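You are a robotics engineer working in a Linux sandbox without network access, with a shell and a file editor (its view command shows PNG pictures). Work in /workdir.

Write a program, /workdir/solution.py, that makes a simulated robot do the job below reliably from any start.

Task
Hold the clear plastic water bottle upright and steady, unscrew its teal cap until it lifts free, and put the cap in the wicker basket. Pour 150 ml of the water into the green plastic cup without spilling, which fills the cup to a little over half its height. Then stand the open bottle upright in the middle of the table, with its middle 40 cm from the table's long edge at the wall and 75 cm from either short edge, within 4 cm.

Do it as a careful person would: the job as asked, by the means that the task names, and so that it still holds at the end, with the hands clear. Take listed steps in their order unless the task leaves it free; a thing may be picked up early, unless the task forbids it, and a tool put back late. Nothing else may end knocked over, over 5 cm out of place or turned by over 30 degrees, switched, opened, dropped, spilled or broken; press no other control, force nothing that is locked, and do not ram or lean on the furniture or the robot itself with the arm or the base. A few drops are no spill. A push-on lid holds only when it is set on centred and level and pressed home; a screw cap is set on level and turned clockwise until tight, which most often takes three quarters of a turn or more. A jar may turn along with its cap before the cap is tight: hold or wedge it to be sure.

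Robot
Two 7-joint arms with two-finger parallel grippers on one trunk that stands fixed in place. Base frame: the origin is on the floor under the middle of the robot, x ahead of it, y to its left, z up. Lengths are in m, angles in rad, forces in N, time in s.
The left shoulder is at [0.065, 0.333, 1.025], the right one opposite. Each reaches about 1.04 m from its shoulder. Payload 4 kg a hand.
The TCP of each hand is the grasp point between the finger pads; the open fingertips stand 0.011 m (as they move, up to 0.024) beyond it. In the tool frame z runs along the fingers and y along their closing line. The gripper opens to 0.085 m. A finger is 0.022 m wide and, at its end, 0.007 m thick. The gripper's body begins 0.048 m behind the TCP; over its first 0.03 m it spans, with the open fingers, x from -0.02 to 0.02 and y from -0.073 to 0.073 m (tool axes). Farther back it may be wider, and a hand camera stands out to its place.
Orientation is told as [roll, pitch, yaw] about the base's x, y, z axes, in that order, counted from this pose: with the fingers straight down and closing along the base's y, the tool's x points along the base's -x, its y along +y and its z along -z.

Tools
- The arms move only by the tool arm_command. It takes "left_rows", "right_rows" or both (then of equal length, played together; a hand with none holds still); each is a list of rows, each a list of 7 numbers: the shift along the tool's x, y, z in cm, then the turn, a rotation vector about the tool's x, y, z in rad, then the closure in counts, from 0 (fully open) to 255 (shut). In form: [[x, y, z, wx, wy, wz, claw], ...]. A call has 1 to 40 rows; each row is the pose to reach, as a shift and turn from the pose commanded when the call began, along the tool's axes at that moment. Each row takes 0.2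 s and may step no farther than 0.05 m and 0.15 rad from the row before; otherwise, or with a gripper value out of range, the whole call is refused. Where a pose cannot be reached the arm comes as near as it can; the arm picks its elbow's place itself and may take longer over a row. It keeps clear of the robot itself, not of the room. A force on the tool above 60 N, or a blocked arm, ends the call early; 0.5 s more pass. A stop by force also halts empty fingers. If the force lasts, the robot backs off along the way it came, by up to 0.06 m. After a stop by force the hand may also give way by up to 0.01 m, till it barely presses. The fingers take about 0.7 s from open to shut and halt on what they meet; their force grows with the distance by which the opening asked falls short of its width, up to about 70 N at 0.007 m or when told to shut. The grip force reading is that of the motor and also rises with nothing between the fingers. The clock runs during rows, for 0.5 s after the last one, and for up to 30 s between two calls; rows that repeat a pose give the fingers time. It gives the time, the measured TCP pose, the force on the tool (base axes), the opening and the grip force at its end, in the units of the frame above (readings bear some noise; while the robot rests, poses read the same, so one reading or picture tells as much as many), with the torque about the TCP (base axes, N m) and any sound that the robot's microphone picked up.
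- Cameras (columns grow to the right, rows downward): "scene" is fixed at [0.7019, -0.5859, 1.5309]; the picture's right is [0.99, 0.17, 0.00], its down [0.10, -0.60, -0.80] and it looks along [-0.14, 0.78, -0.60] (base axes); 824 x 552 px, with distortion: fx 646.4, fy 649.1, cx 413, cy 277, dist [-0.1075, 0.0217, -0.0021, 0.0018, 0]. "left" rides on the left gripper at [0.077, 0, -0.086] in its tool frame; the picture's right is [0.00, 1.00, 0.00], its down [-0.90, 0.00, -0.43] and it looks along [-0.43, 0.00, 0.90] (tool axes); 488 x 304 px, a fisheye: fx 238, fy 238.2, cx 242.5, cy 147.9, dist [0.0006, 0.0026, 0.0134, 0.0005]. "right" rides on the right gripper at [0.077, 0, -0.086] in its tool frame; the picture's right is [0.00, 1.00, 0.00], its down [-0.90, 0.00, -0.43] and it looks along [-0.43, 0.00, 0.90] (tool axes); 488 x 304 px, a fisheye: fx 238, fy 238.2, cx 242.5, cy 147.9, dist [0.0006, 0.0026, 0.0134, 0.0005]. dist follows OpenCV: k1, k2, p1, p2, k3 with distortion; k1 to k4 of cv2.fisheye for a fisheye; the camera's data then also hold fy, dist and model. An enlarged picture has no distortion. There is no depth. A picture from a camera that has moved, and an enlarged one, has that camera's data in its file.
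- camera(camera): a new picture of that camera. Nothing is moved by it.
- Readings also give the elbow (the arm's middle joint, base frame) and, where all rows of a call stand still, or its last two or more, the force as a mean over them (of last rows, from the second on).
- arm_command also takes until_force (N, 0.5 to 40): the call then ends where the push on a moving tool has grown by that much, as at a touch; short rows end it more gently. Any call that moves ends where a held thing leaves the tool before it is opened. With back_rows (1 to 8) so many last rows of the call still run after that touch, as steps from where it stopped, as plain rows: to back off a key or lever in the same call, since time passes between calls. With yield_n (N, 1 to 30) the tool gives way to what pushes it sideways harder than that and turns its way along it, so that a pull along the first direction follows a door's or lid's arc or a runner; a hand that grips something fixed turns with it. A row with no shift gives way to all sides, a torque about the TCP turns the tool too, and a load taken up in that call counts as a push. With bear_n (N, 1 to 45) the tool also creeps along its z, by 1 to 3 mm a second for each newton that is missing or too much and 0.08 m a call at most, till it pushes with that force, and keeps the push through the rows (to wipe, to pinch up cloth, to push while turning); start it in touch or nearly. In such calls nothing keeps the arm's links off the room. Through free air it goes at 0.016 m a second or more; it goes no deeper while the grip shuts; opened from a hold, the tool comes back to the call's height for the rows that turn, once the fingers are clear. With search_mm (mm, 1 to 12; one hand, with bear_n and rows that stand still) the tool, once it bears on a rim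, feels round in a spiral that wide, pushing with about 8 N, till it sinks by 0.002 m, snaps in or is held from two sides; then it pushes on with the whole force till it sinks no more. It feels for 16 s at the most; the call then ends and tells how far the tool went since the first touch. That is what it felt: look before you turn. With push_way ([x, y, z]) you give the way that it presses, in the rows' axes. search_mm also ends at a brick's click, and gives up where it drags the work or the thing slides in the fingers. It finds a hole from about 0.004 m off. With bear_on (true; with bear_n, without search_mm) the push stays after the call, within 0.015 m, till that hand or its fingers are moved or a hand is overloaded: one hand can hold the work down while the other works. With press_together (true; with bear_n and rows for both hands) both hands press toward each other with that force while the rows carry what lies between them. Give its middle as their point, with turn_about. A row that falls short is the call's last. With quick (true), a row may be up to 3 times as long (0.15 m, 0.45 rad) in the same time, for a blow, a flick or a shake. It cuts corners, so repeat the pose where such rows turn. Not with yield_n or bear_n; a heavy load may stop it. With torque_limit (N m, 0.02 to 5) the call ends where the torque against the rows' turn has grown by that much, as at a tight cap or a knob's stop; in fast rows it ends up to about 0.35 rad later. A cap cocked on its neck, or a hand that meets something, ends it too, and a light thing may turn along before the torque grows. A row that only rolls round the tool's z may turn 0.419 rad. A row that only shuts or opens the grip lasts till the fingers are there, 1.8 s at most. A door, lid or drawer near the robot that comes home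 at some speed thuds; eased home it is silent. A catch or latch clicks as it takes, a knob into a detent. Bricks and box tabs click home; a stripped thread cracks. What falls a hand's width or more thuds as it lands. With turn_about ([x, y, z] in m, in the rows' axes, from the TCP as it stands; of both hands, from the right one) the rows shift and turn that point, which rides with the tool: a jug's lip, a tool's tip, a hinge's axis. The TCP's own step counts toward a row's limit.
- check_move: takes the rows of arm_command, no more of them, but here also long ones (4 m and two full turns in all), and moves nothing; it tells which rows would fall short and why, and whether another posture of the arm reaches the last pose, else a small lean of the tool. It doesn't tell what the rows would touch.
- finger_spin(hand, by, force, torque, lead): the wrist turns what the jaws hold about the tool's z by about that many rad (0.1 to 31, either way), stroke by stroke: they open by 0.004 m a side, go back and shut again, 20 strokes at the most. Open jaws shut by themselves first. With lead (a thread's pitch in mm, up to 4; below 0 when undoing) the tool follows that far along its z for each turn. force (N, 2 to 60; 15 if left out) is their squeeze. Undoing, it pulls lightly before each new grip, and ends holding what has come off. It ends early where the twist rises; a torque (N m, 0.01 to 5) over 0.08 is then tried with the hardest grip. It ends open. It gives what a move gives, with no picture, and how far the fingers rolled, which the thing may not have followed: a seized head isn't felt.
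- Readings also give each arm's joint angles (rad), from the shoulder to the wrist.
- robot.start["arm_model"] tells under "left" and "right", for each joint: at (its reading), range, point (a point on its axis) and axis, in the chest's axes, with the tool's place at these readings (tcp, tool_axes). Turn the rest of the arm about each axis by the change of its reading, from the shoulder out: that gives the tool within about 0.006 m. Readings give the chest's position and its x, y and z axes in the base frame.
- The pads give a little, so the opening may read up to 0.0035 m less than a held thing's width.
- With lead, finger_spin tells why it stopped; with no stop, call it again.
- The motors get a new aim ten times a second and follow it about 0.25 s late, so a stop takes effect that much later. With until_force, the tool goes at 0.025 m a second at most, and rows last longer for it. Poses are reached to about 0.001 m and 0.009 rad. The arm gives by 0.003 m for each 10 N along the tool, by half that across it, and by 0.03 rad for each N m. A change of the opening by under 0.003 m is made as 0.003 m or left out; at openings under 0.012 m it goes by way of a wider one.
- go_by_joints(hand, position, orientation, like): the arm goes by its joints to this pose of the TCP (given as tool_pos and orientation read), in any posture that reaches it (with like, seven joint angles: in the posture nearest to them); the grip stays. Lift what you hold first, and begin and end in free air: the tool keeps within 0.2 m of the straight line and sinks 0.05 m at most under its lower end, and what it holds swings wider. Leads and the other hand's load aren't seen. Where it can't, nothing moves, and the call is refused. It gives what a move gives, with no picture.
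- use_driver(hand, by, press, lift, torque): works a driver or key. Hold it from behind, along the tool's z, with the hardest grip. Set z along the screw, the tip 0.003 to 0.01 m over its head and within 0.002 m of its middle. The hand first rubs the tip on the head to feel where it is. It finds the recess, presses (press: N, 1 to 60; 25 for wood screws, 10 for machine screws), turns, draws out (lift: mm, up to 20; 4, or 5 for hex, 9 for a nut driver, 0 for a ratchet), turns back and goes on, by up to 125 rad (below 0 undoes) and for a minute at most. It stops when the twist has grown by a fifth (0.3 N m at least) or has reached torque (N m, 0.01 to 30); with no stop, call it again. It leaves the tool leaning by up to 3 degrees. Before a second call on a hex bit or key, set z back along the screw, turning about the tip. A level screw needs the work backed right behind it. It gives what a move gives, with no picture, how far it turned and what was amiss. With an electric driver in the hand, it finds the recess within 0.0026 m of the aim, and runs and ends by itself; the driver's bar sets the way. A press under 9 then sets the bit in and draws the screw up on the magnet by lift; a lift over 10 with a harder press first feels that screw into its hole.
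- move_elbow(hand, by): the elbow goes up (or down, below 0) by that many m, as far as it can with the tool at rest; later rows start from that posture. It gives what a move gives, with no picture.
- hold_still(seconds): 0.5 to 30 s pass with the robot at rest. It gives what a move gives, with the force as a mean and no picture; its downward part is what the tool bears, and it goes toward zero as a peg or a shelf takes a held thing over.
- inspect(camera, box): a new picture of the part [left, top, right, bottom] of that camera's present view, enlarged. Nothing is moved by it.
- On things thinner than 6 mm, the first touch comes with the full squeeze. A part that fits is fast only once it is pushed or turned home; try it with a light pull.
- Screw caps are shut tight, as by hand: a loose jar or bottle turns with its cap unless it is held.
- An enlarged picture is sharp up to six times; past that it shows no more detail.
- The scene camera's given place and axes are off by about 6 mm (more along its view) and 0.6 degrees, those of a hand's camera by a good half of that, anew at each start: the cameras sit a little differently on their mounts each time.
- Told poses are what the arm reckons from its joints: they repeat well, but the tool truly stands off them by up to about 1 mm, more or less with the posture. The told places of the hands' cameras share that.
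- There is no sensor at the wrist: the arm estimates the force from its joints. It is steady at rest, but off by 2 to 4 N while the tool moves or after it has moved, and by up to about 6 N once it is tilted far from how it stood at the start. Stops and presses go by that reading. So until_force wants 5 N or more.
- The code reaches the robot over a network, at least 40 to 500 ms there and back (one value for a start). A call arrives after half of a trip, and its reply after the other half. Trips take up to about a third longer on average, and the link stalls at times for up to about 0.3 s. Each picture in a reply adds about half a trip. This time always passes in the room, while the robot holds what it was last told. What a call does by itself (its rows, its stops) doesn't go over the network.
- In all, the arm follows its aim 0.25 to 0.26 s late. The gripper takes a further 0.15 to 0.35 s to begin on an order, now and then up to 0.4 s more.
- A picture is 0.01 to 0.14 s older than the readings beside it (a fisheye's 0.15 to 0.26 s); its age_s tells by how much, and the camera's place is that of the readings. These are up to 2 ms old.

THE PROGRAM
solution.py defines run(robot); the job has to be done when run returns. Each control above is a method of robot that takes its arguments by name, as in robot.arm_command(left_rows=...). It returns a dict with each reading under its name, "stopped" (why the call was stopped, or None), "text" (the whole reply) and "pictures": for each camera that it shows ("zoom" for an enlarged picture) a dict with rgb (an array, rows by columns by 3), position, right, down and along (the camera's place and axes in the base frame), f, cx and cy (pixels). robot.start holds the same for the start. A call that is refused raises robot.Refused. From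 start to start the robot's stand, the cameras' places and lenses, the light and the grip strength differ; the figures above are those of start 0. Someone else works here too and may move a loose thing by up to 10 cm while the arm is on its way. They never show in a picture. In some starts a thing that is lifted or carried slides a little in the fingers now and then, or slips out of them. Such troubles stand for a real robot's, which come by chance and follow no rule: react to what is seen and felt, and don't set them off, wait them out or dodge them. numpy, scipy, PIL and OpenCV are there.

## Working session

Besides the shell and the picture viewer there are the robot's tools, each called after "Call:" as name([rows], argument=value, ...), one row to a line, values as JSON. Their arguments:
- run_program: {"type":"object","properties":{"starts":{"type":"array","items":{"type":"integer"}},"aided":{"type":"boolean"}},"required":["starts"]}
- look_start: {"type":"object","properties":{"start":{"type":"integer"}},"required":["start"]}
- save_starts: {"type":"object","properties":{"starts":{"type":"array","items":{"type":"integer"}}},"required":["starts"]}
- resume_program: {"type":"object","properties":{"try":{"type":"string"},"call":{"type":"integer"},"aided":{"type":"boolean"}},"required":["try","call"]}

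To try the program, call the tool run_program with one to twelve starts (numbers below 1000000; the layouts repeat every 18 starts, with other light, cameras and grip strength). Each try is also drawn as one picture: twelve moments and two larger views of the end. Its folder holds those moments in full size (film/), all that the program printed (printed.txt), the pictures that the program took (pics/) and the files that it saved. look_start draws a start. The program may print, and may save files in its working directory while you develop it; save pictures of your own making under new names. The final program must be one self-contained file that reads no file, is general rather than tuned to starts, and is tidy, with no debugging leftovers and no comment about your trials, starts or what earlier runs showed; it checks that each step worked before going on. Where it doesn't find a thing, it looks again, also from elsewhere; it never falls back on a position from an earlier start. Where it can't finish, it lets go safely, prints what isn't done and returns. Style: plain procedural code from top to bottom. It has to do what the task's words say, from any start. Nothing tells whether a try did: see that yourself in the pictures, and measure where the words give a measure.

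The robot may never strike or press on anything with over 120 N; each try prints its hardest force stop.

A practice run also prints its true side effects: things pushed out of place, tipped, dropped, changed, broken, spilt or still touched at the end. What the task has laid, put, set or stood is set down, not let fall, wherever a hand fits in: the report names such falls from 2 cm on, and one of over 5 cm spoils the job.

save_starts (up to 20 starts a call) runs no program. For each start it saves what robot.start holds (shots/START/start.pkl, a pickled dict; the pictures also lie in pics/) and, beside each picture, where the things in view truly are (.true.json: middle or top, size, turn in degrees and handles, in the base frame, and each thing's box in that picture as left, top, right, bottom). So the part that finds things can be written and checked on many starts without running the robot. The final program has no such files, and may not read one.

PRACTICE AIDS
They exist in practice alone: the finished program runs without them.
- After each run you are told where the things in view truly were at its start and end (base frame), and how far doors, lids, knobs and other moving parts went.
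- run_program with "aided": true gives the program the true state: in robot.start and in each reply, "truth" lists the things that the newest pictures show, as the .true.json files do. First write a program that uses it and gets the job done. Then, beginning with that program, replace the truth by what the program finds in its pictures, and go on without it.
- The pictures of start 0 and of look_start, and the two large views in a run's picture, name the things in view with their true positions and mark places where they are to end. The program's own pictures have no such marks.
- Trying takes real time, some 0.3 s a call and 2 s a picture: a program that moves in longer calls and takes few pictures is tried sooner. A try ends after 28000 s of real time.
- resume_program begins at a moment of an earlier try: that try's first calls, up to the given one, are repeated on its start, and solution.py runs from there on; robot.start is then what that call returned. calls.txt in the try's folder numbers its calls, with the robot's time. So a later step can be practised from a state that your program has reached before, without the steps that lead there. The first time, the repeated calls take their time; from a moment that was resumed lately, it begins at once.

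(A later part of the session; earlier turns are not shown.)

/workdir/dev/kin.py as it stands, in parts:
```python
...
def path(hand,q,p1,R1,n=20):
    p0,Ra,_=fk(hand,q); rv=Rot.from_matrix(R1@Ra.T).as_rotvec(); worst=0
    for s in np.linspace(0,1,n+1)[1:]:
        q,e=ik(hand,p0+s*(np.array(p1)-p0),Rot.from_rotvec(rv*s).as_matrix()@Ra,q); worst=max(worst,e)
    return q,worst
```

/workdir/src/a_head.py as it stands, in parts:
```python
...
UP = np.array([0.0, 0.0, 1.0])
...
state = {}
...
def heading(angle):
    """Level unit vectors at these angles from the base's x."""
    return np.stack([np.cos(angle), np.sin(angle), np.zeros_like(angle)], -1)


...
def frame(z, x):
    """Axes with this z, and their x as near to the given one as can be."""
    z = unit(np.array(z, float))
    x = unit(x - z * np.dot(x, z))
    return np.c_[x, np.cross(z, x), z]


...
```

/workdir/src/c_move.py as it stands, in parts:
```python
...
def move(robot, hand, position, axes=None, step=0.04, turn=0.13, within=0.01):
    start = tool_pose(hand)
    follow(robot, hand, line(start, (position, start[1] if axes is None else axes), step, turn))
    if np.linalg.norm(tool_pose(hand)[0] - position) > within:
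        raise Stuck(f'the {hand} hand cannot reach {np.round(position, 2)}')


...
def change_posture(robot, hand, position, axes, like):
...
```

```bash
cd /workdir; cat > dev/gs.py <<'E'
import sys,re,os,numpy as np
for d in sys.argv[1:]:
    f=d+'/log.txt' if os.path.exists(d+'/log.txt') else d+'/printed.txt'
    G={}
    for l in open(f):
        m=re.match(r'\s+#(\d+) ([\d.]+) (\w+) (\w) n=(\d+) p=\[(.*?)\] c=(\d+) w=([\d.]+) g=([\d.]+)',l)
        if m and int(m[7])>50 and int(m[7]) not in (100,110):
            k=(m[4],int(m[7]))
            if not G or list(G)[-1][:2]!=k and k not in [x[:2] for x in list(G)[-2:]] or (m[4]=='r' and last!=k[1]): G[k+(m[1],)]=[]
            [v for kk,v in G.items() if kk[:2]==k][-1].append((float(m[8]),float(m[9])))
        if m and m[4]=='r': last=int(m[7])
    print(d[5:],' '.join(f"{k[0]}{k[1]}:{np.median([x[0] for x in v])*1000:.1f}/{np.median([x[1] for x in v]):.1f}" for k,v in G.items()))
E
python3 dev/gs.py runs/015_start0 runs/016_start* runs/019_start*; grep -l crack runs/*/printed.txt runs/*/log.txt
```

```text
015_start0 r66:64.0/4.8 r76:62.0/17.9 r66:64.0/4.3 r76:62.0/18.1 l255:32.3/67.7
016_start1 r66:64.0/3.8 r76:62.2/15.4 r79:61.4/17.5 r80:61.1/20.2 r66:63.6/4.5 r76:62.2/13.3 r80:61.1/20.5 l255:32.6/59.5
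016_start2 r66:62.9/11.4 r72:62.3/14.9 r75:62.0/15.3 r78:61.7/21.6 r66:63.9/5.0 r76:61.7/19.7 l255:32.5/77.7
016_start3 r66:62.8/10.3 r72:62.4/12.5 r77:61.2/19.6 r66:64.0/4.0 r76:61.6/15.6 r79:61.2/20.2 l255:32.4/59.0
016_start4 r66:64.0/5.0 r76:61.9/17.2 r78:61.2/16.0 r80:60.9/19.1 r66:63.7/2.2 r76:61.6/11.9 r81:60.5/16.7 r83:59.5/15.8 l255:32.5/66.5
016_start5 r66:64.1/5.1 r76:62.3/15.5 r79:61.2/19.3 r66:63.5/4.6 r76:61.5/14.6 r79:61.2/18.4 l255:32.5/73.7
016_start6 r66:64.0/5.1 r76:62.1/16.2 r78:62.1/18.4 r66:64.0/4.1 r76:62.1/17.0 r78:62.1/18.7 l255:32.4/62.7
019_start10 r78:61.9/17.9 r78:61.9/18.5 l255:32.4/64.6
019_start11 r78:62.1/16.6 r78:62.1/17.0 l255:32.4/59.8
019_start12 r78:59.7/0.0
019_start13 r78:60.8/15.8 r78:60.4/10.4 l255:32.4/70.7
019_start14 r78:62.1/18.7 r78:62.1/18.1 l255:32.4/66.6
019_start15 r78:61.2/19.4 r78:61.6/17.0 l255:32.4/59.8
019_start16 r78:62.2/18.2 r78:62.2/18.0 l255:32.6/64.7
019_start17 r78:62.0/16.9 r78:61.6/20.5 l255:32.3/58.7
019_start18 r78:60.8/12.2 r78:59.5/0.0
019_start7 r78:62.1/18.0 r78:62.1/18.0 l255:32.4/71.2
019_start8 r78:62.0/16.1 r78:62.0/15.6 l255:32.4/60.7
019_start9 r78:62.1/17.7 r78:62.1/17.6 l255:32.5/61.7
runs/005_start0/printed.txt
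runs/013_start0/printed.txt
runs/019_start12/log.txt
runs/019_start18/log.txt
```

```bash
cd /workdir; cat src/a_head.py src/b_see.py src/c_move.py src/d_steps.py > solution.py; cat >> solution.py <<'E'

def run(robot):
    def go(hand, *claws):
        t = state.get('t', 0)
        r = robot.arm_command(**{hand + '_rows': [[0, 0, 0, 0, 0, 0, c] for c in claws]})
        state['t'] = r['time_s']
        return f"{r[hand + '_gripper_width'] * 1000:.1f}/{r[hand + '_gripper_force']:.1f}/{r['time_s'] - t:.1f}" + ('CRACK' if 'crack' in r['text'] else '')
    for hand in ('left', 'right'):
        for name, calls in (('A', [[60, 60]]), ('B', [[60]]), ('C', [[45, 45], [60, 60]]), ('D', [[15, 30, 45, 60, 60]]), ('E', [[66, 66]]), ('F', [[52], [66]])):
            out = []
            for i in range(8):
                go(hand, 0, 0)
                out.append([go(hand, *c) for c in calls][-1])
            print(hand, name, ' '.join(out))
E
```

```text
(no output)
```

Call:
resume_program(try="019_start12", call=15, aided=true)

```text
start 12: the program ran to its end; ended at 425 s after 224 calls; force stops 0; side effects: water bottle broken; picture: runs/020_start12/film.png
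truly, at the start (base frame, m): water bottle middle [0.67, 0.07, 0.906], turned -90.0 degrees; plastic cup middle [0.67, -0.13, 0.84], turned -90.0 degrees; wooden table top [0.85, 0.1, 0.79], turned -90.0 degrees; bottle cap middle [0.67, 0.07, 1.018], turned -90.0 degrees; wicker basket middle [0.65, 0.35, 0.845], turned 0.0 degrees
truly, at the end (base frame, m): water bottle middle [0.672, 0.074, 0.906], turned -90.0 degrees; plastic cup middle [0.67, -0.13, 0.84], turned -90.0 degrees; wooden table top [0.85, 0.1, 0.79], turned -90.0 degrees; bottle cap middle [0.672, 0.074, 1.018], turned -90.0 degrees; wicker basket middle [0.65, 0.35, 0.845], turned 0.0 degrees; lotion bottle middle [1.109, 0.007, 0.884], turned -88.0 degrees; powder bottle middle [1.111, 0.126, 0.863], turned -87.0 degrees; bottle cap middle [1.111, 0.126, 0.94], turned -87.0 degrees
left A 65.1/0.1/1.6 65.1/0.0/1.7 65.1/0.1/1.9 65.1/0.1/1.7 65.1/0.1/1.8 65.1/0.1/1.7 65.1/0.0/1.9 65.1/0.1/1.7
left B 65.1/0.0/1.5 65.1/0.1/1.4 65.1/0.0/1.5 65.1/0.2/1.5 65.1/0.0/1.4 65.1/0.2/1.7 65.1/0.0/1.5 65.1/0.0/1.8
left C 65.1/0.1/1.7 65.1/0.2/1.7 65.1/0.0/1.9 65.1/0.0/1.5 65.1/0.1/1.5 65.1/0.1/1.7 65.1/0.0/1.5 65.1/0.1/1.7
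left D 65.1/0.0/2.2 65.1/0.0/2.9 65.6/0.0/2.1 65.6/0.1/2.3 65.1/0.0/2.8 65.1/0.1/2.1 65.1/0.1/2.9 65.1/0.1/2.9
left E 63.2/0.0/1.6 63.2/0.1/1.9 63.2/0.0/1.6 63.2/0.0/1.8 63.2/0.1/1.7 63.2/0.1/1.7 63.2/0.0/1.7 63.2/0.2/1.9
left F 63.2/0.1/1.3 63.2/0.1/1.6 63.2/0.1/1.5 63.2/0.1/1.3 63.2/0.1/1.5 63.2/0.1/1.5 63.2/0.0/1.5 63.2/0.1/1.4
right A 65.6/1.3/1.7 65.6/1.2/1.8 65.6/0.6/1.7 65.6/1.2/1.7 65.1/0.6/1.7 65.1/1.0/1.7 65.1/0.1/1.8 65.1/0.7/1.7
right B 65.1/0.6/1.7 65.1/0.5/1.5 65.1/0.8/1.7 65.1/0.2/1.7 65.1/0.2/1.6 65.1/0.2/1.5 65.1/0.5/1.7 65.1/0.4/1.6
right C 65.1/0.8/1.7 65.1/1.0/1.5 65.1/0.5/1.7 65.1/0.6/1.5 65.1/0.5/1.7 65.1/0.3/1.7 65.1/0.8/1.5 65.1/0.1/1.6
right D 65.1/0.8/2.1 65.1/0.7/2.2 65.6/0.0/2.3 65.1/0.0/2.9 65.6/0.1/2.1 65.6/0.0/2.4 65.1/0.7/2.9 65.6/0.0/2.3
right E 62.9/10.2/2.1 62.9/9.6/2.1 63.2/7.6/1.8 64.0/4.8/1.7 64.0/5.8/1.8 63.2/9.6/1.9 64.0/5.5/1.6 62.9/10.0/1.9
right F 62.9/10.2/1.3 63.7/8.4/1.7 62.9/10.7/1.5 63.7/8.3/1.3 64.0/5.0/1.4 64.0/5.8/1.5 60.8/36.6/1.3 63.2/0.1/1.5
```

```bash
cd /workdir; for r in 005 013; do grep -B7 -A1 crack runs/${r}_start0/printed.txt | cut -c1-120,250-420; echo; done; sed -n 1,3p runs/019_start12/calls.txt; ls runs/020_start12 | head
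```

```text
    0.0617 26.4 ['time_s: 35.8']
81 0.0607 27.3 ['time_s: 39.4']
    0.0607 27.2 ['time_s: 41.0']
83 0.0607 26.2 ['time_s: 44.8']
    0.0607 26.2 ['time_s: 46.5']
85 0.0601 28.8 ['time_s: 49.8']
    0.0601 28.7 ['time_s: 51.5']
75 0.0611 6.2 ['time_s: 55.3', 'heard: crack', 'stopped in row 2 (right hand): the held thing left the tool; the command
    0.0611 5.3 ['time_s: 57.0']

  #37 fit_label -> (array([0.6186, 0.1516, 0.7869]), np.float32(0.07490131)) cpu=0.05
  #38 66.3 arm r n=1 p=[0.6181, 0.1515, 0.8888] c=0 w=0.0851 g=0.0 F=[0.2, 3.6, -2.0] Mz=-0.82 q=[0.9, 1.2, -0.1, 1.7, -
  #39 67.8 arm r n=2 p=[0.6181, 0.1519, 0.8892] c=66 w=0.0634 g=0.3 F=[0.48, 4.93, -1.69] Mz=-1.01 q=[0.9, 1.2, -0.1, 1.
  #40 69.4 arm r n=2 p=[0.6181, 0.1518, 0.8892] c=56 w=0.0663 g=0.0 F=[1.68, 5.4, -1.85] Mz=-0.99 q=[0.9, 1.2, -0.1, 1.7
  #41 70.7 arm r n=2 p=[0.6179, 0.152, 0.8893] c=74 w=0.0611 g=6.0 F=[1.65, 5.42, -1.23] Mz=-1.01 q=[0.9, 1.2, -0.1, 1.7
  #42 71.8 arm r n=2 p=[0.6181, 0.1516, 0.8892] c=64 w=0.064 g=0.0 F=[1.19, 4.88, -0.94] Mz=-0.92 q=[0.9, 1.2, -0.1, 1.7
  #43 73.3 arm r n=2 p=[0.618, 0.1518, 0.8895] c=82 w=0.0591 g=17.3 F=[0.43, 3.87, -0.57] Mz=-0.9 q=[0.9, 1.2, -0.1, 1.7
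  #44 76.2 arm r n=2 p=[0.618, 0.1517, 0.8895] c=72 w=0.0568 g=31.3 F=[0.66, 2.98, -2.24] Mz=-0.6 q=[0.9, 1.2, -0.1, 1.7
  #45 78.0 arm r n=2 p=[0.618, 0.1517, 0.8889] c=84 w=0.0591 g=0.0 F=[0.03, 2.4, -0.39] Mz=-0.79 q=[0.9, 1.2, -0.1, 1.7,

1 0.2 s camera
2 0.9 s camera
3 12.3 s go_by_joints
calls.txt
film
film.png
printed.txt
solution.py
```

```bash
cd /workdir; cut -c1-200 runs/005_start0/printed.txt | tail -32; tail -22 runs/005_start0/solution.py; grep " r n=2 " runs/013_start0/printed.txt | cut -d' ' -f3,4,11-13 | tr '\n' ';'
```

```text
75 0.0627 24.6 ['time_s: 22.9']
    0.0627 24.5 ['time_s: 24.6']
77 0.0627 24.8 ['time_s: 28.5']
    0.0627 25.3 ['time_s: 30.2']
79 0.0617 26.3 ['time_s: 34.1']
    0.0617 26.4 ['time_s: 35.8']
81 0.0607 27.3 ['time_s: 39.4']
    0.0607 27.2 ['time_s: 41.0']
83 0.0607 26.2 ['time_s: 44.8']
    0.0607 26.2 ['time_s: 46.5']
85 0.0601 28.8 ['time_s: 49.8']
    0.0601 28.7 ['time_s: 51.5']
75 0.0611 6.2 ['time_s: 55.3', 'heard: crack', 'stopped in row 2 (right hand): the held thing left the tool; the commanded pose is now the measured one']
    0.0611 5.3 ['time_s: 57.0']
66 0.0634 0.0 ['time_s: 60.0']
    0.0634 0.1 ['time_s: 61.7']
    C = frame(a, x)
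    Rt = C @ Rot.from_rotvec([0, 0.4457, 0]).as_matrix()
    return np.array(at) - Rt @ [0.077, 0, -0.086], Rt
def project(c, P):
    d = np.atleast_2d(P) - c['position']
    v = np.c_[d @ c['right'], d @ c['down'], d @ c['along']]
    K = np.array([[c['f'], 0, c['cx']], [0, c.get('fy', c['f']), c['cy']], [0, 0, 1]])
    if c.get('model') == 'fisheye':
        return cv2.fisheye.projectPoints(v[None], np.zeros(3), np.zeros(3), K, np.array(c['dist'], float))[0][0]
    return cv2.projectPoints(v, np.zeros(3), np.zeros(3), K, np.array(c.get('dist', np.zeros(5)), float))[0][:, 0]
def zoom(robot, c, name, P, half):
    u, v = project(c, P)[0]
    h, w = c['rgb'].shape[:2]
    hx, hy = half, half * h / w
    return robot.inspect(camera=name, box=[int(max(0, u - hx)), int(max(0, v - hy)), int(min(w, u + hx)), int(min(h, v + hy))])['pictures']['zoom']
def run(robot):
    keep(robot.hold_still(seconds=0.5))
    for c in (75, 77, 79, 81, 83, 85, 75, 66):
        grip(robot, 'right', 50)
        r = grip(robot, 'right', c); print(c, r['right_gripper_width'], r['right_gripper_force'], [l for l in r['text'].split('\n') if not l.startswith(('left','right','chest'))])
        r = robot.hold_still(seconds=1); print('   ', r['right_gripper_width'], r['right_gripper_force'], [l for l in r['text'].split('\n') if not l.startswith(('left','right','chest'))])
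    grip(robot, 'right', 0)
#6 23.0 c=0 w=0.0851 g=0.1;#20 41.1 c=0 w=0.0851 g=0.1;#24 46.2 c=66 w=0.064 g=4.9;#25 47.3 c=56 w=0.0667 g=0.1;#26 48.8 c=74 w=0.062 g=15.9;#27 50.4 c=64 w=0.0644 g=14.0;#28 51.7 c=77 w=0.0601 g=11.9;#29 52.8 c=67 w=0.0627 g=0.1;#30 54.8 c=82 w=0.0597 g=16.0;#31 56.4 c=72 w=0.0617 g=3.1;#32 57.9 c=85 w=0.0591 g=21.2;#33 59.2 c=85 w=0.0591 g=21.2;#36 65.0 c=0 w=0.0851 g=0.0;#39 67.8 c=66 w=0.0634 g=0.3;#40 69.4 c=56 w=0.0663 g=0.0;#41 70.7 c=74 w=0.0611 g=6.0;#42 71.8 c=64 w=0.064 g=0.0;#43 73.3 c=82 w=0.0591 g=17.3;#44 76.2 c=72 w=0.0568 g=31.3;#45 78.0 c=84 w=0.0591 g=0.0;#46 80.1 c=74 w=0.0604 g=0.1;#47 81.6 c=92 w=0.0554 g=8.2;
```

```bash
cd /workdir; cat src/a_head.py src/b_see.py src/c_move.py src/d_steps.py > solution.py; cat >> solution.py <<'E'

def run(robot):
    state.update(claw={'left': 0, 'right': 0}, mount={}, table=np.array([0.85, 0.1, 0.79]), reading=robot.start)
    cup = np.array([0.67, -0.13, 0.79]); along = heading(0.25); axes = frame(along, UP)
    change_posture(robot, 'right', [0.49, 0.0, 0.79 + 0.37], frame(heading(0.2), UP), like=[0.6, 0.4, -0.4, 2.4, -0.6, -1.4, 0.3])
    move(robot, 'right', cup - 0.09 * along + 0.3 * UP, axes)
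    move(robot, 'right', cup - 0.09 * along + 0.075 * UP, axes)
    move(robot, 'right', cup + 0.075 * UP, axes, step=0.015)
    def go(hand, *claws):
        t = state.get('t', 0)
        r = robot.arm_command(**{hand + '_rows': [[0, 0, 0, 0, 0, 0, c] for c in claws]})
        state['t'] = r['time_s']
        return f"{r[hand + '_gripper_width'] * 1000:.1f}/{r[hand + '_gripper_force']:.0f}/{r['time_s'] - t:.1f}" + ('CRACK' if 'crack' in r['text'] else '') + ('S' if r['stopped'] else '')
    hand = 'right'
    for c in (48, 52, 58):
        for name, calls in (('two', [[c, c]]), ('one', [[c], [c]]), ('six', [[c] * 6]), ('via', [[c - 14] * 2, [c, c]])):
            out = []
            for i in range(14):
                go(hand, 0, 0)
                o = [go(hand, *k) for k in calls]
                out.append('>'.join(o) if name == 'one' else o[-1])
            print(c, name, ' '.join(out))
E
```

```text
(no output)
```

Call:
run_program(starts=[12], aided=true)

```text
start 12: the program ran to its end; ended at 750 s after 424 calls; force stops 0; side effects: beaker is still touched; picture: runs/021_start12/film.png
truly, at the start (base frame, m): water bottle middle [0.67, 0.07, 0.906], turned -90.0 degrees; plastic cup middle [0.67, -0.13, 0.84], turned -90.0 degrees; wooden table top [0.85, 0.1, 0.79], turned -90.0 degrees; bottle cap middle [0.67, 0.07, 1.018], turned -90.0 degrees; wicker basket middle [0.65, 0.35, 0.845], turned 0.0 degrees
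truly, at the end (base frame, m): water bottle middle [0.67, 0.07, 0.906], turned -90.0 degrees; plastic cup middle [0.695, -0.124, 0.84], turned -98.0 degrees; wooden table top [0.85, 0.1, 0.79], turned -90.0 degrees; bottle cap middle [0.67, 0.07, 1.018], turned -90.0 degrees; wet wipe middle [0.701, -0.445, 0.826], its own corners [[0.641, -0.418, 0.816], [0.762, -0.432, 0.816], [0.766, -0.397, 0.827], [0.654, -0.407, 0.831]], 47% lying open; wet wipes pack middle [0.697, -0.458, 0.812], turned -7.0 degrees; wipes lid middle [0.689, -0.521, 0.845], turned to 163.2 degrees (shut 0.0, open 172.0); lotion bottle middle [1.106, -0.109, 0.884], turned -102.0 degrees; wicker basket middle [0.65, 0.35, 0.845], turned 0.0 degrees
truly, parts that move: wipes lid turns from 0 (shut) to 172 (open) degrees: 163.2 at the start, 163.2 to 163.2 on the way, 163.2 at the end
1.9 69.9/3/1.9 69.9/2/1.7 69.9/2/1.7 69.9/2/1.7 69.9/3/1.7 69.9/2/1.7 69.9/2/1.7 69.9/2/1.7 69.9/3/1.7 69.9/3/1.7 69.9/3/1.7 69.9/2/1.7
48 one 69.9/2/1.5>69.9/2/1.1 69.9/2/1.9>69.9/2/1.1 69.9/2/1.4>69.9/2/1.1 69.9/3/1.5>69.9/2/1.0 69.9/2/1.7>69.9/2/1.1 69.9/3/1.5>69.9/3/1.1 69.9/3/1.6>69.9/3/1.1 69.9/3/1.5>69.9/2/1.0 69.9/2/1.5>69.9/2/1.0 69.9/2/1.6>69.9/2/1.0 69.9/2/1.5>69.9/2/1.0 69.9/2/1.5>69.9/2/1.1 69.9/3/1.4>69.9/3/1.1 69.9/3/1.5>69.9/3/1.1
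48 six 69.9/3/2.5 69.9/2/2.7 69.9/3/2.7 69.9/3/2.5 69.9/2/2.7 69.9/2/2.5 69.9/2/2.4 69.9/3/2.5 69.9/3/2.5 69.9/3/2.5 69.9/2/2.5 69.9/2/2.6 69.9/2/2.5 69.9/3/2.5
48 via 69.9/2/1.7 69.9/2/1.7 69.9/2/1.7 69.9/2/1.6 69.9/2/1.5 69.9/2/1.7 69.9/2/2.1 69.9/2/1.7 69.9/3/1.5 69.9/3/1.7 69.9/2/1.7 69.9/3/1.9 69.9/3/1.5 69.9/2/1.7
52 two 69.9/17/1.8 69.9/17/1.7 69.9/16/1.6 69.9/18/1.9 69.9/17/1.9 69.9/17/1.9 69.9/17/1.9 69.9/17/2.1 69.9/16/1.9 69.9/17/1.9 69.9/18/1.7 69.9/16/1.7 69.9/18/1.9 69.9/17/1.7
52 one 69.9/17/1.9>69.9/17/1.0 69.9/18/1.7>69.9/17/1.1 69.9/17/1.5>69.9/17/1.0 69.9/17/1.5>69.9/18/1.1 69.9/16/1.7>69.9/17/1.0 69.9/17/1.7>69.9/17/1.2 69.9/17/1.7>69.9/18/1.0 70.5/18/1.7>70.5/17/1.0 70.5/17/1.7>70.5/17/1.1 70.5/16/1.5>70.5/17/1.0 70.5/17/1.6>70.5/18/1.1 70.5/18/1.7>70.5/17/1.1 70.5/18/1.7>70.5/18/1.0 70.5/17/1.7>70.5/17/1.0
52 six 70.5/18/2.8 70.5/18/2.8 70.5/17/2.5 70.5/18/2.7 70.5/17/2.7 70.5/17/2.7 70.7/17/3.0 70.7/17/2.6 70.7/22/2.5 70.7/23/2.5 70.7/23/2.6 70.7/18/2.7 70.7/23/2.6 70.7/22/2.7
52 via 70.7/21/1.7 70.7/22/2.0 71.3/21/1.5 71.3/19/1.9 71.3/24/1.6 71.3/19/1.7 71.3/23/1.7 71.3/25/1.7 71.3/24/1.7 71.3/23/1.6 71.3/24/1.7 71.3/23/1.7 71.6/27/1.9 71.6/27/1.7
58 two 71.6/40/2.3 71.3/43/1.7 71.3/42/1.9 71.3/42/1.8 71.3/42/1.9 71.3/40/2.7 71.3/43/1.9 71.3/44/1.8 71.3/40/1.9 71.3/40/2.4 70.7/43/2.0 70.7/41/1.9 70.7/40/1.9 70.7/37/2.2
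58 one 70.5/40/1.7>70.5/33/1.1 70.5/31/1.7>70.5/31/1.0 70.5/31/1.7>70.5/31/1.0 69.9/31/1.5>69.9/32/1.1 69.9/30/2.1>69.9/30/1.1 69.9/31/1.5>69.9/30/1.1 69.7/30/1.7>69.7/30/1.1 69.7/28/1.7>69.7/28/1.0 69.7/28/1.6>69.7/28/1.1 69.7/22/1.6>69.7/23/1.1 69.7/24/2.0>69.7/23/1.1 69.1/24/1.8>69.1/24/1.1 69.1/23/1.9>69.1/24/1.1 69.1/23/1.5>69.1/23/1.1
58 six 68.9/17/2.4 68.9/18/2.7 68.9/18/2.5 68.9/16/2.5 68.3/18/2.7 68.3/15/2.7 68.3/17/2.8 68.3/17/2.7 68.3/17/2.9 68.0/17/3.0 68.0/16/2.7 68.0/16/2.4 68.0/15/2.5 67.5/16/2.4
58 via 67.5/15/1.8 67.5/15/1.8 67.5/40/1.4 67.2/51/1.5 69.7/2/2.4S 67.2/3/1.5 67.2/3/1.6 67.2/3/1.5 67.2/3/1.5 67.2/3/1.7 67.2/3/1.9 67.2/2/1.5 67.2/3/1.6 67.2/3/1.7
```

```bash
cd /workdir; cat > dev/go.py <<'E'
import sys,re,os,numpy as np
for d in sys.argv[1:]:
    f=d+'/log.txt' if os.path.exists(d+'/log.txt') else d+'/printed.txt'
    prev=None; out=[]
    for l in open(f):
        m=re.match(r'\s+#(\d+) ([\d.]+) (\w+) r n=(\d+) p=\[(.*?)\] c=(\d+) w=([\d.]+) g=([\d.]+).*inR=\[(.*?)\]',l)
        if m:
            if prev and int(m[6])>60 and int(prev[6])<60: out.append(f"{prev[6]}>{m[6]} off={prev[9].split()[1:]} dt={float(m[2])-float(prev[2]):.1f} {float(m[7])*1000:.1f}/{m[8]}".replace("'",""))
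            prev=m
    print(d[5:],' | '.join(out))
E
python3 dev/go.py runs/019_start*
```

```text
019_start10 0>78 off=[1., 3.] dt=2.2 61.9/17.8 | 0>78 off=[1., 3.] dt=2.2 61.9/18.2
019_start11 0>78 off=[2., 1.] dt=2.0 62.1/16.7 | 0>78 off=[1., -1.] dt=2.1 62.1/17.0
019_start12 0>78 off=[4., 1.] dt=2.4 59.7/0.0
019_start13 0>78 off=[-1., 1.] dt=2.4 60.8/15.7 | 0>78 off=[-1., -1.] dt=2.3 60.4/9.6
019_start14 0>78 off=[-2., 2.] dt=2.2 62.1/18.9 | 0>78 off=[-4., 2.] dt=2.3 62.1/19.3
019_start15 0>78 off=[-1., 4.] dt=2.2 61.2/19.3 | 0>78 off=[-0., 3.] dt=2.2 61.6/17.0
019_start16 0>78 off=[-3., 2.] dt=2.1 62.2/18.7 | 0>78 off=[-3., 2.] dt=2.1 62.2/18.0
019_start17 0>78 off=[0., 1.] dt=2.3 62.0/16.5 | 0>78 off=[-0., 2.] dt=2.2 61.6/20.5
019_start18 0>78 off=[-0., 1.] dt=2.1 60.8/8.3 | 0>78 off=[-2., -1.] dt=2.6 59.5/0.0
019_start7 0>78 off=[2., 1.] dt=1.7 62.1/18.3 | 0>78 off=[2., 2.] dt=1.6 62.1/17.5
019_start8 0>78 off=[-2., 1.] dt=1.7 62.0/16.9 | 0>78 off=[-2., 1.] dt=1.8 62.4/16.2
019_start9 0>78 off=[1., 0.] dt=2.7 62.1/17.7 | 0>78 off=[-0., 0.] dt=2.5 62.1/17.8
```

```bash
cd /workdir; cat > dev/x3.py <<'E'

def run(robot):
    T = {t['name']: t for t in robot.start['truth']}
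    b = np.array(T['water bottle']['centre']); b[2] = 0.79
    state.update(claw={'left': 0, 'right': 0}, mount={}, table=np.array([0.85, 0.1, 0.79]), reading=robot.start)
    along = heading(0.3); axes = frame(along, UP)
    change_posture(robot, 'right', [0.49, 0.0, 0.79 + 0.37], frame(heading(0.2), UP), like=[0.6, 0.4, -0.4, 2.4, -0.6, -1.4, 0.3])
    move(robot, 'right', b - 0.09 * along + 0.3 * UP, axes)
    move(robot, 'right', b - 0.09 * along + 0.1 * UP, axes)
    move(robot, 'right', b + 0.1 * UP, axes, step=0.015)
    def go(hand, *claws):
        t = state.get('t', 0)
        r = robot.arm_command(**{hand + '_rows': [[0, 0, 0, 0, 0, 0, c] for c in claws]})
        state['t'] = r['time_s']
        return f"{r[hand + '_gripper_width'] * 1000 - 60:.1f}/{r[hand + '_gripper_force']:.0f}" + ('CRACK' if 'crack' in r['text'] else '') + ('S' if r['stopped'] else '')
    hand = 'right'
    for c in PLAN:
        out = []
        for i in range(N):
            o = go(hand, 0, 0)
            out.append(('openCRACK ' if 'CRACK' in o else '') + go(hand, c, c))
            if 'CRACK' in out[-1]: break
        print(c, ' '.join(out))
        if 'CRACK' in out[-1]: break
E
cat src/a_head.py src/b_see.py src/c_move.py src/d_steps.py dev/x3.py > solution.py; echo "PLAN=(68,70,72,74,76); N=14" >> solution.py
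```

```text
(no output)
```

Call:
run_program(starts=[12,18,13,4], aided=true)

```text
start 12: the program ran to its end; ended at 73 s after 36 calls; force stops 0; side effects: water bottle broken; picture: runs/022_start12/film.png
truly, at the start (base frame, m): water bottle middle [0.67, 0.07, 0.906], turned -90.0 degrees; plastic cup middle [0.67, -0.13, 0.84], turned -90.0 degrees; wooden table top [0.85, 0.1, 0.79], turned -90.0 degrees; bottle cap middle [0.67, 0.07, 1.018], turned -90.0 degrees; wicker basket middle [0.65, 0.35, 0.845], turned 0.0 degrees
truly, at the end (base frame, m): water bottle middle [0.675, 0.07, 0.906], turned -88.0 degrees; plastic cup middle [0.67, -0.13, 0.84], turned -90.0 degrees; wooden table top [0.85, 0.1, 0.79], turned -90.0 degrees; bottle cap middle [0.675, 0.07, 1.018], turned -88.0 degrees; wicker basket middle [0.65, 0.35, 0.845], turned 0.0 degrees; lotion bottle middle [1.109, 0.007, 0.884], turned -88.0 degrees; powder bottle middle [1.111, 0.126, 0.863], turned -87.0 degrees; bottle cap middle [1.111, 0.126, 0.94], turned -87.0 degrees
68 3.7/9 3.7/8 3.7/8 3.7/8 3.7/8 3.7/7 3.7/7 3.7/8 3.7/7 3.7/7 3.7/7 3.7/7 3.7/7 3.7/7
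70 2.9/11 2.9/0CRACKS

start 18: the program ran to its end; ended at 66 s after 34 calls; force stops 0; side effects: water bottle broken; picture: runs/022_start18/film.png
truly, at the start (base frame, m): water bottle middle [0.67, 0.12, 0.906], turned -90.0 degrees; plastic cup middle [0.67, -0.08, 0.84], turned -90.0 degrees; wooden table top [0.85, 0.15, 0.79], turned -90.0 degrees; bottle cap middle [0.67, 0.12, 1.018], turned -90.0 degrees
truly, at the end (base frame, m): water bottle middle [0.673, 0.12, 0.906], turned -88.0 degrees; plastic cup middle [0.67, -0.08, 0.84], turned -90.0 degrees; wooden table top [0.85, 0.15, 0.79], turned -90.0 degrees; bottle cap middle [0.673, 0.12, 1.018], turned -88.0 degrees; wicker basket middle [0.65, 0.4, 0.845], turned 0.0 degrees; lotion bottle middle [1.109, 0.057, 0.884], turned -88.0 degrees; powder bottle middle [1.111, 0.176, 0.863], turned -87.0 degrees; bottle cap middle [1.111, 0.176, 0.94], turned -87.0 degrees
68 3.6/8 3.6/8 3.6/8 3.6/8 3.6/7 3.2/8 3.2/8 3.2/8 3.2/7 3.2/8 3.2/8 3.2/8 3.2/8 3.2/7
70 2.4/0CRACKS

start 13: the program ran to its end; ended at 64 s after 34 calls; force stops 0; side effects: water bottle broken; picture: runs/022_start13/film.png
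truly, at the start (base frame, m): water bottle middle [0.62, 0.07, 0.906], turned -90.0 degrees; plastic cup middle [0.62, -0.13, 0.84], turned -90.0 degrees; wooden table top [0.8, 0.1, 0.79], turned -90.0 degrees; bottle cap middle [0.62, 0.07, 1.018], turned -90.0 degrees
truly, at the end (base frame, m): water bottle middle [0.623, 0.072, 0.907], turned -88.0 degrees; plastic cup middle [0.62, -0.13, 0.84], turned -90.0 degrees; wooden table top [0.8, 0.1, 0.79], turned -90.0 degrees; bottle cap middle [0.623, 0.072, 1.019], turned -88.0 degrees; wicker basket middle [0.6, 0.35, 0.845], turned 0.0 degrees; lotion bottle middle [1.059, 0.007, 0.884], turned -88.0 degrees; powder bottle middle [1.061, 0.126, 0.863], turned -87.0 degrees; bottle cap middle [1.061, 0.126, 0.94], turned -87.0 degrees
68 3.6/8 3.6/7 3.6/7 3.6/7 3.6/7 3.6/7 3.6/7 3.6/8 3.6/7 3.6/7 3.6/7 3.6/7 3.6/7 3.6/7
70 -4.4/27CRACK

start 4: the program ran to its end; ended at 70 s after 40 calls; force stops 0; side effects: water bottle broken; picture: runs/022_start4/film.png
truly, at the start (base frame, m): water bottle middle [0.62, 0.07, 0.906], turned -90.0 degrees; plastic cup middle [0.62, -0.13, 0.84], turned -90.0 degrees; wooden table top [0.8, 0.1, 0.79], turned -90.0 degrees; bottle cap middle [0.62, 0.07, 1.018], turned -90.0 degrees; wicker basket middle [0.6, 0.35, 0.845], turned 0.0 degrees
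truly, at the end (base frame, m): water bottle middle [0.625, 0.071, 0.906], turned -88.0 degrees; plastic cup middle [0.62, -0.13, 0.84], turned -90.0 degrees; wooden table top [0.8, 0.1, 0.79], turned -90.0 degrees; bottle cap middle [0.625, 0.071, 1.018], turned -88.0 degrees; wicker basket middle [0.6, 0.35, 0.845], turned 0.0 degrees; lotion bottle middle [1.059, 0.007, 0.884], turned -88.0 degrees; powder bottle middle [1.061, 0.126, 0.863], turned -87.0 degrees; bottle cap middle [1.061, 0.126, 0.94], turned -87.0 degrees
68 3.7/9 3.7/8 3.7/7 3.7/7 3.7/8 3.7/7 3.7/7 3.7/7 3.7/7 3.7/7 3.7/7 3.7/6 3.7/8 3.7/7
70 2.6/11 9.3/2S 2.6/10 1.9/0CRACKS
```

```bash
cd /workdir; cat src/a_head.py src/b_see.py src/c_move.py src/d_steps.py dev/x3.py > solution.py; echo "PLAN=(76,75,74,77,78); N=7" >> solution.py
```

```text
(no output)
```

Call:
run_program(starts=[12,18,13,4,15,2], aided=true)

```text
start 12: the program ran to its end; ended at 20 s after 6 calls; force stops 0; side effects: water bottle broken; water bottle is still touched; picture: runs/023_start12/film.png
truly, at the start (base frame, m): water bottle middle [0.67, 0.07, 0.906], turned -90.0 degrees; plastic cup middle [0.67, -0.13, 0.84], turned -90.0 degrees; wooden table top [0.85, 0.1, 0.79], turned -90.0 degrees; bottle cap middle [0.67, 0.07, 1.018], turned -90.0 degrees; wicker basket middle [0.65, 0.35, 0.845], turned 0.0 degrees
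truly, at the end (base frame, m): water bottle middle [0.672, 0.07, 0.907], turned -90.0 degrees; plastic cup middle [0.67, -0.13, 0.84], turned -90.0 degrees; wooden table top [0.85, 0.1, 0.79], turned -90.0 degrees; bottle cap middle [0.672, 0.07, 1.019], turned -90.0 degrees; wicker basket middle [0.65, 0.35, 0.845], turned 0.0 degrees; lotion bottle middle [1.109, 0.007, 0.884], turned -88.0 degrees; powder bottle middle [1.111, 0.126, 0.863], turned -87.0 degrees; bottle cap middle [1.111, 0.126, 0.94], turned -87.0 degrees
76 -4.1/37CRACK

start 18: the program ran to its end; ended at 20 s after 6 calls; force stops 0; side effects: water bottle broken; water bottle is still touched; picture: runs/023_start18/film.png
truly, at the start (base frame, m): water bottle middle [0.67, 0.12, 0.906], turned -90.0 degrees; plastic cup middle [0.67, -0.08, 0.84], turned -90.0 degrees; wooden table top [0.85, 0.15, 0.79], turned -90.0 degrees; bottle cap middle [0.67, 0.12, 1.018], turned -90.0 degrees
truly, at the end (base frame, m): water bottle middle [0.672, 0.12, 0.906], turned -90.0 degrees; plastic cup middle [0.67, -0.08, 0.84], turned -90.0 degrees; wooden table top [0.85, 0.15, 0.79], turned -90.0 degrees; bottle cap middle [0.672, 0.12, 1.018], turned -90.0 degrees; wicker basket middle [0.65, 0.4, 0.845], turned 0.0 degrees; lotion bottle middle [1.109, 0.057, 0.884], turned -88.0 degrees; powder bottle middle [1.111, 0.176, 0.863], turned -87.0 degrees; bottle cap middle [1.111, 0.176, 0.94], turned -87.0 degrees
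76 -0.5/0CRACKS

start 13: the program ran to its end; ended at 22 s after 8 calls; force stops 0; side effects: water bottle broken; picture: runs/023_start13/film.png
truly, at the start (base frame, m): water bottle middle [0.62, 0.07, 0.906], turned -90.0 degrees; plastic cup middle [0.62, -0.13, 0.84], turned -90.0 degrees; wooden table top [0.8, 0.1, 0.79], turned -90.0 degrees; bottle cap middle [0.62, 0.07, 1.018], turned -90.0 degrees
truly, at the end (base frame, m): water bottle middle [0.622, 0.071, 0.906], turned -88.0 degrees; plastic cup middle [0.62, -0.13, 0.84], turned -90.0 degrees; wooden table top [0.8, 0.1, 0.79], turned -90.0 degrees; bottle cap middle [0.622, 0.071, 1.018], turned -88.0 degrees; wicker basket middle [0.6, 0.35, 0.845], turned 0.0 degrees; lotion bottle middle [1.059, 0.007, 0.884], turned -88.0 degrees; powder bottle middle [1.061, 0.126, 0.863], turned -87.0 degrees; bottle cap middle [1.061, 0.126, 0.94], turned -87.0 degrees
76 1.2/19 0.4/0CRACKS

start 4: the program ran to its end; ended at 26 s after 10 calls; force stops 0; side effects: water bottle broken; picture: runs/023_start4/film.png
truly, at the start (base frame, m): water bottle middle [0.62, 0.07, 0.906], turned -90.0 degrees; plastic cup middle [0.62, -0.13, 0.84], turned -90.0 degrees; wooden table top [0.8, 0.1, 0.79], turned -90.0 degrees; bottle cap middle [0.62, 0.07, 1.018], turned -90.0 degrees; wicker basket middle [0.6, 0.35, 0.845], turned 0.0 degrees
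truly, at the end (base frame, m): water bottle middle [0.622, 0.07, 0.906], turned -89.0 degrees; plastic cup middle [0.62, -0.13, 0.84], turned -90.0 degrees; wooden table top [0.8, 0.1, 0.79], turned -90.0 degrees; bottle cap middle [0.622, 0.07, 1.018], turned -89.0 degrees; wicker basket middle [0.6, 0.35, 0.845], turned 0.0 degrees; lotion bottle middle [1.059, 0.007, 0.884], turned -88.0 degrees; powder bottle middle [1.061, 0.126, 0.863], turned -87.0 degrees; bottle cap middle [1.061, 0.126, 0.94], turned -87.0 degrees
76 1.6/16 1.6/13 -0.5/0CRACKS

start 15: the program ran to its end; ended at 142 s after 74 calls; force stops 0; side effects: water bottle is still touched; picture: runs/023_start15/film.png
truly, at the start (base frame, m): water bottle middle [0.62, 0.07, 0.906], turned -90.0 degrees; plastic cup middle [0.62, -0.13, 0.84], turned -90.0 degrees; wooden table top [0.8, 0.1, 0.79], turned -90.0 degrees; bottle cap middle [0.62, 0.07, 1.018], turned -90.0 degrees; wicker basket middle [0.6, 0.35, 0.845], turned 0.0 degrees
truly, at the end (base frame, m): water bottle middle [0.634, 0.075, 0.907], turned -88.0 degrees; plastic cup middle [0.62, -0.13, 0.84], turned -90.0 degrees; wooden table top [0.8, 0.1, 0.79], turned -90.0 degrees; bottle cap middle [0.634, 0.075, 1.019], turned -88.0 degrees; wicker basket middle [0.6, 0.35, 0.845], turned 0.0 degrees; lotion bottle middle [1.059, 0.007, 0.884], turned -88.0 degrees; powder bottle middle [1.061, 0.126, 0.863], turned -87.0 degrees; bottle cap middle [1.061, 0.126, 0.94], turned -87.0 degrees
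76 2.0/19 2.4/16 2.4/16 2.0/16 2.0/16 2.0/18 2.0/14
75 2.4/13 2.4/12 2.4/12 2.4/12 2.0/15 2.0/14 2.0/15
74 2.4/14 2.4/13 2.4/12 2.4/12 2.4/13 2.4/12 2.8/12
77 2.0/17 2.0/17 2.0/17 2.0/17 2.0/17 2.0/17 2.0/17
78 1.2/19 1.6/17 1.6/17 1.6/16 1.6/16 1.6/16 1.6/17

start 2: the program ran to its end; ended at 29 s after 12 calls; force stops 0; side effects: water bottle broken; picture: runs/023_start2/film.png
truly, at the start (base frame, m): water bottle middle [0.67, 0.07, 0.906], turned -90.0 degrees; plastic cup middle [0.67, -0.13, 0.84], turned -90.0 degrees; wooden table top [0.85, 0.1, 0.79], turned -90.0 degrees; bottle cap middle [0.67, 0.07, 1.018], turned -90.0 degrees; wicker basket middle [0.65, 0.35, 0.845], turned 0.0 degrees
truly, at the end (base frame, m): water bottle middle [0.673, 0.071, 0.906], turned -88.0 degrees; plastic cup middle [0.67, -0.13, 0.84], turned -90.0 degrees; wooden table top [0.85, 0.1, 0.79], turned -90.0 degrees; bottle cap middle [0.673, 0.071, 1.018], turned -88.0 degrees; wicker basket middle [0.65, 0.35, 0.845], turned 0.0 degrees; lotion bottle middle [1.109, 0.007, 0.884], turned -88.0 degrees; powder bottle middle [1.111, 0.126, 0.863], turned -87.0 degrees; bottle cap middle [1.111, 0.126, 0.94], turned -87.0 degrees
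76 1.7/17 1.1/18 1.7/13 0.1/0CRACKS
```

```bash
cd /workdir; cat > dev/x3.py <<'E'

def run(robot):
    import os
    k = int(open('/workdir/dev/counter').read()); open('/workdir/dev/counter', 'w').write(str(k + 1))
    T = {t['name']: t for t in robot.start['truth']}
    b = np.array(T['water bottle']['centre']); b[2] = 0.79
    state.update(claw={'left': 0, 'right': 0}, mount={}, table=np.array([0.85, 0.1, 0.79]), reading=robot.start)
    along = heading(0.3); axes = frame(along, UP)
    change_posture(robot, 'right', [0.49, 0.0, 0.79 + 0.37], frame(heading(0.2), UP), like=[0.6, 0.4, -0.4, 2.4, -0.6, -1.4, 0.3])
    move(robot, 'right', b - 0.09 * along + 0.3 * UP, axes)
    move(robot, 'right', b - 0.09 * along + 0.1 * UP, axes)
    move(robot, 'right', b + 0.1 * UP, axes, step=0.015)
    def go(claws, wiggle=0):
        t = state.get('t', 0)
        r = robot.arm_command(right_rows=[[wiggle * (1 if i % 2 else -1) * (i < len(claws) - 1), 0, 0, 0, 0, 0, c] for i, c in enumerate(claws)])
        state['t'] = r['time_s']
        return f"{r['right_gripper_width'] * 1000 - 60:.1f}/{r['right_gripper_force']:.0f}" + ('CRACK' if 'crack' in r['text'] else '') + ('S' if r['stopped'] else '')
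    for name, calls in PLAN.items():
        out = []
        for i in range(N):
            o = [go(*c) for c in calls]
            out.append(o[-1] + ('(CRACK)' if 'CRACK' in ''.join(o[:-1]) else ''))
            if 'CRACK' in out[-1]: break
        print(name, ' '.join(out))
        if 'CRACK' in out[-1]: break
E
cat > dev/mk3.sh <<'E'
cd /workdir; echo 0 > dev/counter; cat src/a_head.py src/b_see.py src/c_move.py src/d_steps.py dev/x3.py > solution.py; echo "$1" >> solution.py
E
sh dev/mk3.sh "N=10; PLAN={'from35': [([35,35],), ([76,76],)], 'ramp3': [([0,0],), ([25,50,76,76],)]}"
```

```text
(no output)
```

Call:
run_program(starts=[12,18,13,2], aided=true)

```text
start 12: the program ran to its end; ended at 21 s after 6 calls; force stops 0; side effects: water bottle broken; picture: runs/024_start12/film.png
truly, at the start (base frame, m): water bottle middle [0.67, 0.07, 0.906], turned -90.0 degrees; plastic cup middle [0.67, -0.13, 0.84], turned -90.0 degrees; wooden table top [0.85, 0.1, 0.79], turned -90.0 degrees; bottle cap middle [0.67, 0.07, 1.018], turned -90.0 degrees; wicker basket middle [0.65, 0.35, 0.845], turned 0.0 degrees
truly, at the end (base frame, m): water bottle middle [0.672, 0.069, 0.906], turned -90.0 degrees; plastic cup middle [0.67, -0.13, 0.84], turned -90.0 degrees; wooden table top [0.85, 0.1, 0.79], turned -90.0 degrees; bottle cap middle [0.672, 0.069, 1.018], turned -90.0 degrees; wicker basket middle [0.65, 0.35, 0.845], turned 0.0 degrees; lotion bottle middle [1.109, 0.007, 0.884], turned -88.0 degrees; powder bottle middle [1.111, 0.126, 0.863], turned -87.0 degrees; bottle cap middle [1.111, 0.126, 0.94], turned -87.0 degrees
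from35 9.9/2CRACK

start 18: the program ran to its end; ended at 24 s after 8 calls; force stops 0; side effects: water bottle broken; picture: runs/024_start18/film.png
truly, at the start (base frame, m): water bottle middle [0.67, 0.12, 0.906], turned -90.0 degrees; plastic cup middle [0.67, -0.08, 0.84], turned -90.0 degrees; wooden table top [0.85, 0.15, 0.79], turned -90.0 degrees; bottle cap middle [0.67, 0.12, 1.018], turned -90.0 degrees
truly, at the end (base frame, m): water bottle middle [0.673, 0.12, 0.906], turned -89.0 degrees; plastic cup middle [0.67, -0.08, 0.84], turned -90.0 degrees; wooden table top [0.85, 0.15, 0.79], turned -90.0 degrees; bottle cap middle [0.673, 0.12, 1.018], turned -89.0 degrees; wicker basket middle [0.65, 0.4, 0.845], turned 0.0 degrees; lotion bottle middle [1.109, 0.057, 0.884], turned -88.0 degrees; powder bottle middle [1.111, 0.176, 0.863], turned -87.0 degrees; bottle cap middle [1.111, 0.176, 0.94], turned -87.0 degrees
from35 1.2/13 0.1/0CRACKS

start 13: the program ran to its end; ended at 26 s after 10 calls; force stops 0; side effects: water bottle broken; picture: runs/024_start13/film.png
truly, at the start (base frame, m): water bottle middle [0.62, 0.07, 0.906], turned -90.0 degrees; plastic cup middle [0.62, -0.13, 0.84], turned -90.0 degrees; wooden table top [0.8, 0.1, 0.79], turned -90.0 degrees; bottle cap middle [0.62, 0.07, 1.018], turned -90.0 degrees
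truly, at the end (base frame, m): water bottle middle [0.622, 0.071, 0.906], turned -88.0 degrees; plastic cup middle [0.62, -0.13, 0.84], turned -90.0 degrees; wooden table top [0.8, 0.1, 0.79], turned -90.0 degrees; bottle cap middle [0.622, 0.071, 1.018], turned -88.0 degrees; wicker basket middle [0.6, 0.35, 0.845], turned 0.0 degrees; lotion bottle middle [1.059, 0.007, 0.884], turned -88.0 degrees; powder bottle middle [1.061, 0.126, 0.863], turned -87.0 degrees; bottle cap middle [1.061, 0.126, 0.94], turned -87.0 degrees
from35 0.0/21 1.2/10 0.4/0CRACKS

start 2: the program ran to its end; ended at 52 s after 28 calls; force stops 0; side effects: water bottle broken; picture: runs/024_start2/film.png
truly, at the start (base frame, m): water bottle middle [0.67, 0.07, 0.906], turned -90.0 degrees; plastic cup middle [0.67, -0.13, 0.84], turned -90.0 degrees; wooden table top [0.85, 0.1, 0.79], turned -90.0 degrees; bottle cap middle [0.67, 0.07, 1.018], turned -90.0 degrees; wicker basket middle [0.65, 0.35, 0.845], turned 0.0 degrees
truly, at the end (base frame, m): water bottle middle [0.674, 0.072, 0.906], turned -88.0 degrees; plastic cup middle [0.67, -0.13, 0.84], turned -90.0 degrees; wooden table top [0.85, 0.1, 0.79], turned -90.0 degrees; bottle cap middle [0.674, 0.072, 1.018], turned -88.0 degrees; wicker basket middle [0.65, 0.35, 0.845], turned 0.0 degrees; lotion bottle middle [1.109, 0.007, 0.884], turned -88.0 degrees; powder bottle middle [1.111, 0.126, 0.863], turned -87.0 degrees; bottle cap middle [1.111, 0.126, 0.94], turned -87.0 degrees
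from35 2.0/15 1.7/15 1.7/15 1.7/15 1.7/16 1.7/16 1.7/16 1.7/16 1.7/16 1.7/15
ramp3 1.7/16 0.1/0CRACKS
```

```bash
cd /workdir; cat > solution.py <<'E'
import numpy as np
def run(robot):
    t = [0]
    def go(hand, claws, wiggle=0):
        r = robot.arm_command(**{hand + '_rows': [[0, 0, wiggle, 0, 0, 0, c] for c in claws]})
        dt = r['time_s'] - t[0]; t[0] = r['time_s']
        return f"{r[hand + '_gripper_width'] * 1000:.1f}/{r[hand + '_gripper_force']:.0f}/{dt:.1f}"
    def still():
        r = robot.hold_still(seconds=0.5); dt = r['time_s'] - t[0]; t[0] = r['time_s']
        return f"({r['right_gripper_width'] * 1000:.1f}/{r['right_gripper_force']:.0f}/{dt:.1f})"
    out = [go('left', [255, 255]), go('right', [255, 255]), still(), go('right', [0, 0])]
    for i in range(3):
        out += ['|', go('right', [200], 0.5), still(), go('right', [0], -0.5), still()]
    print(' '.join(out))
E
```

```text
(no output)
```

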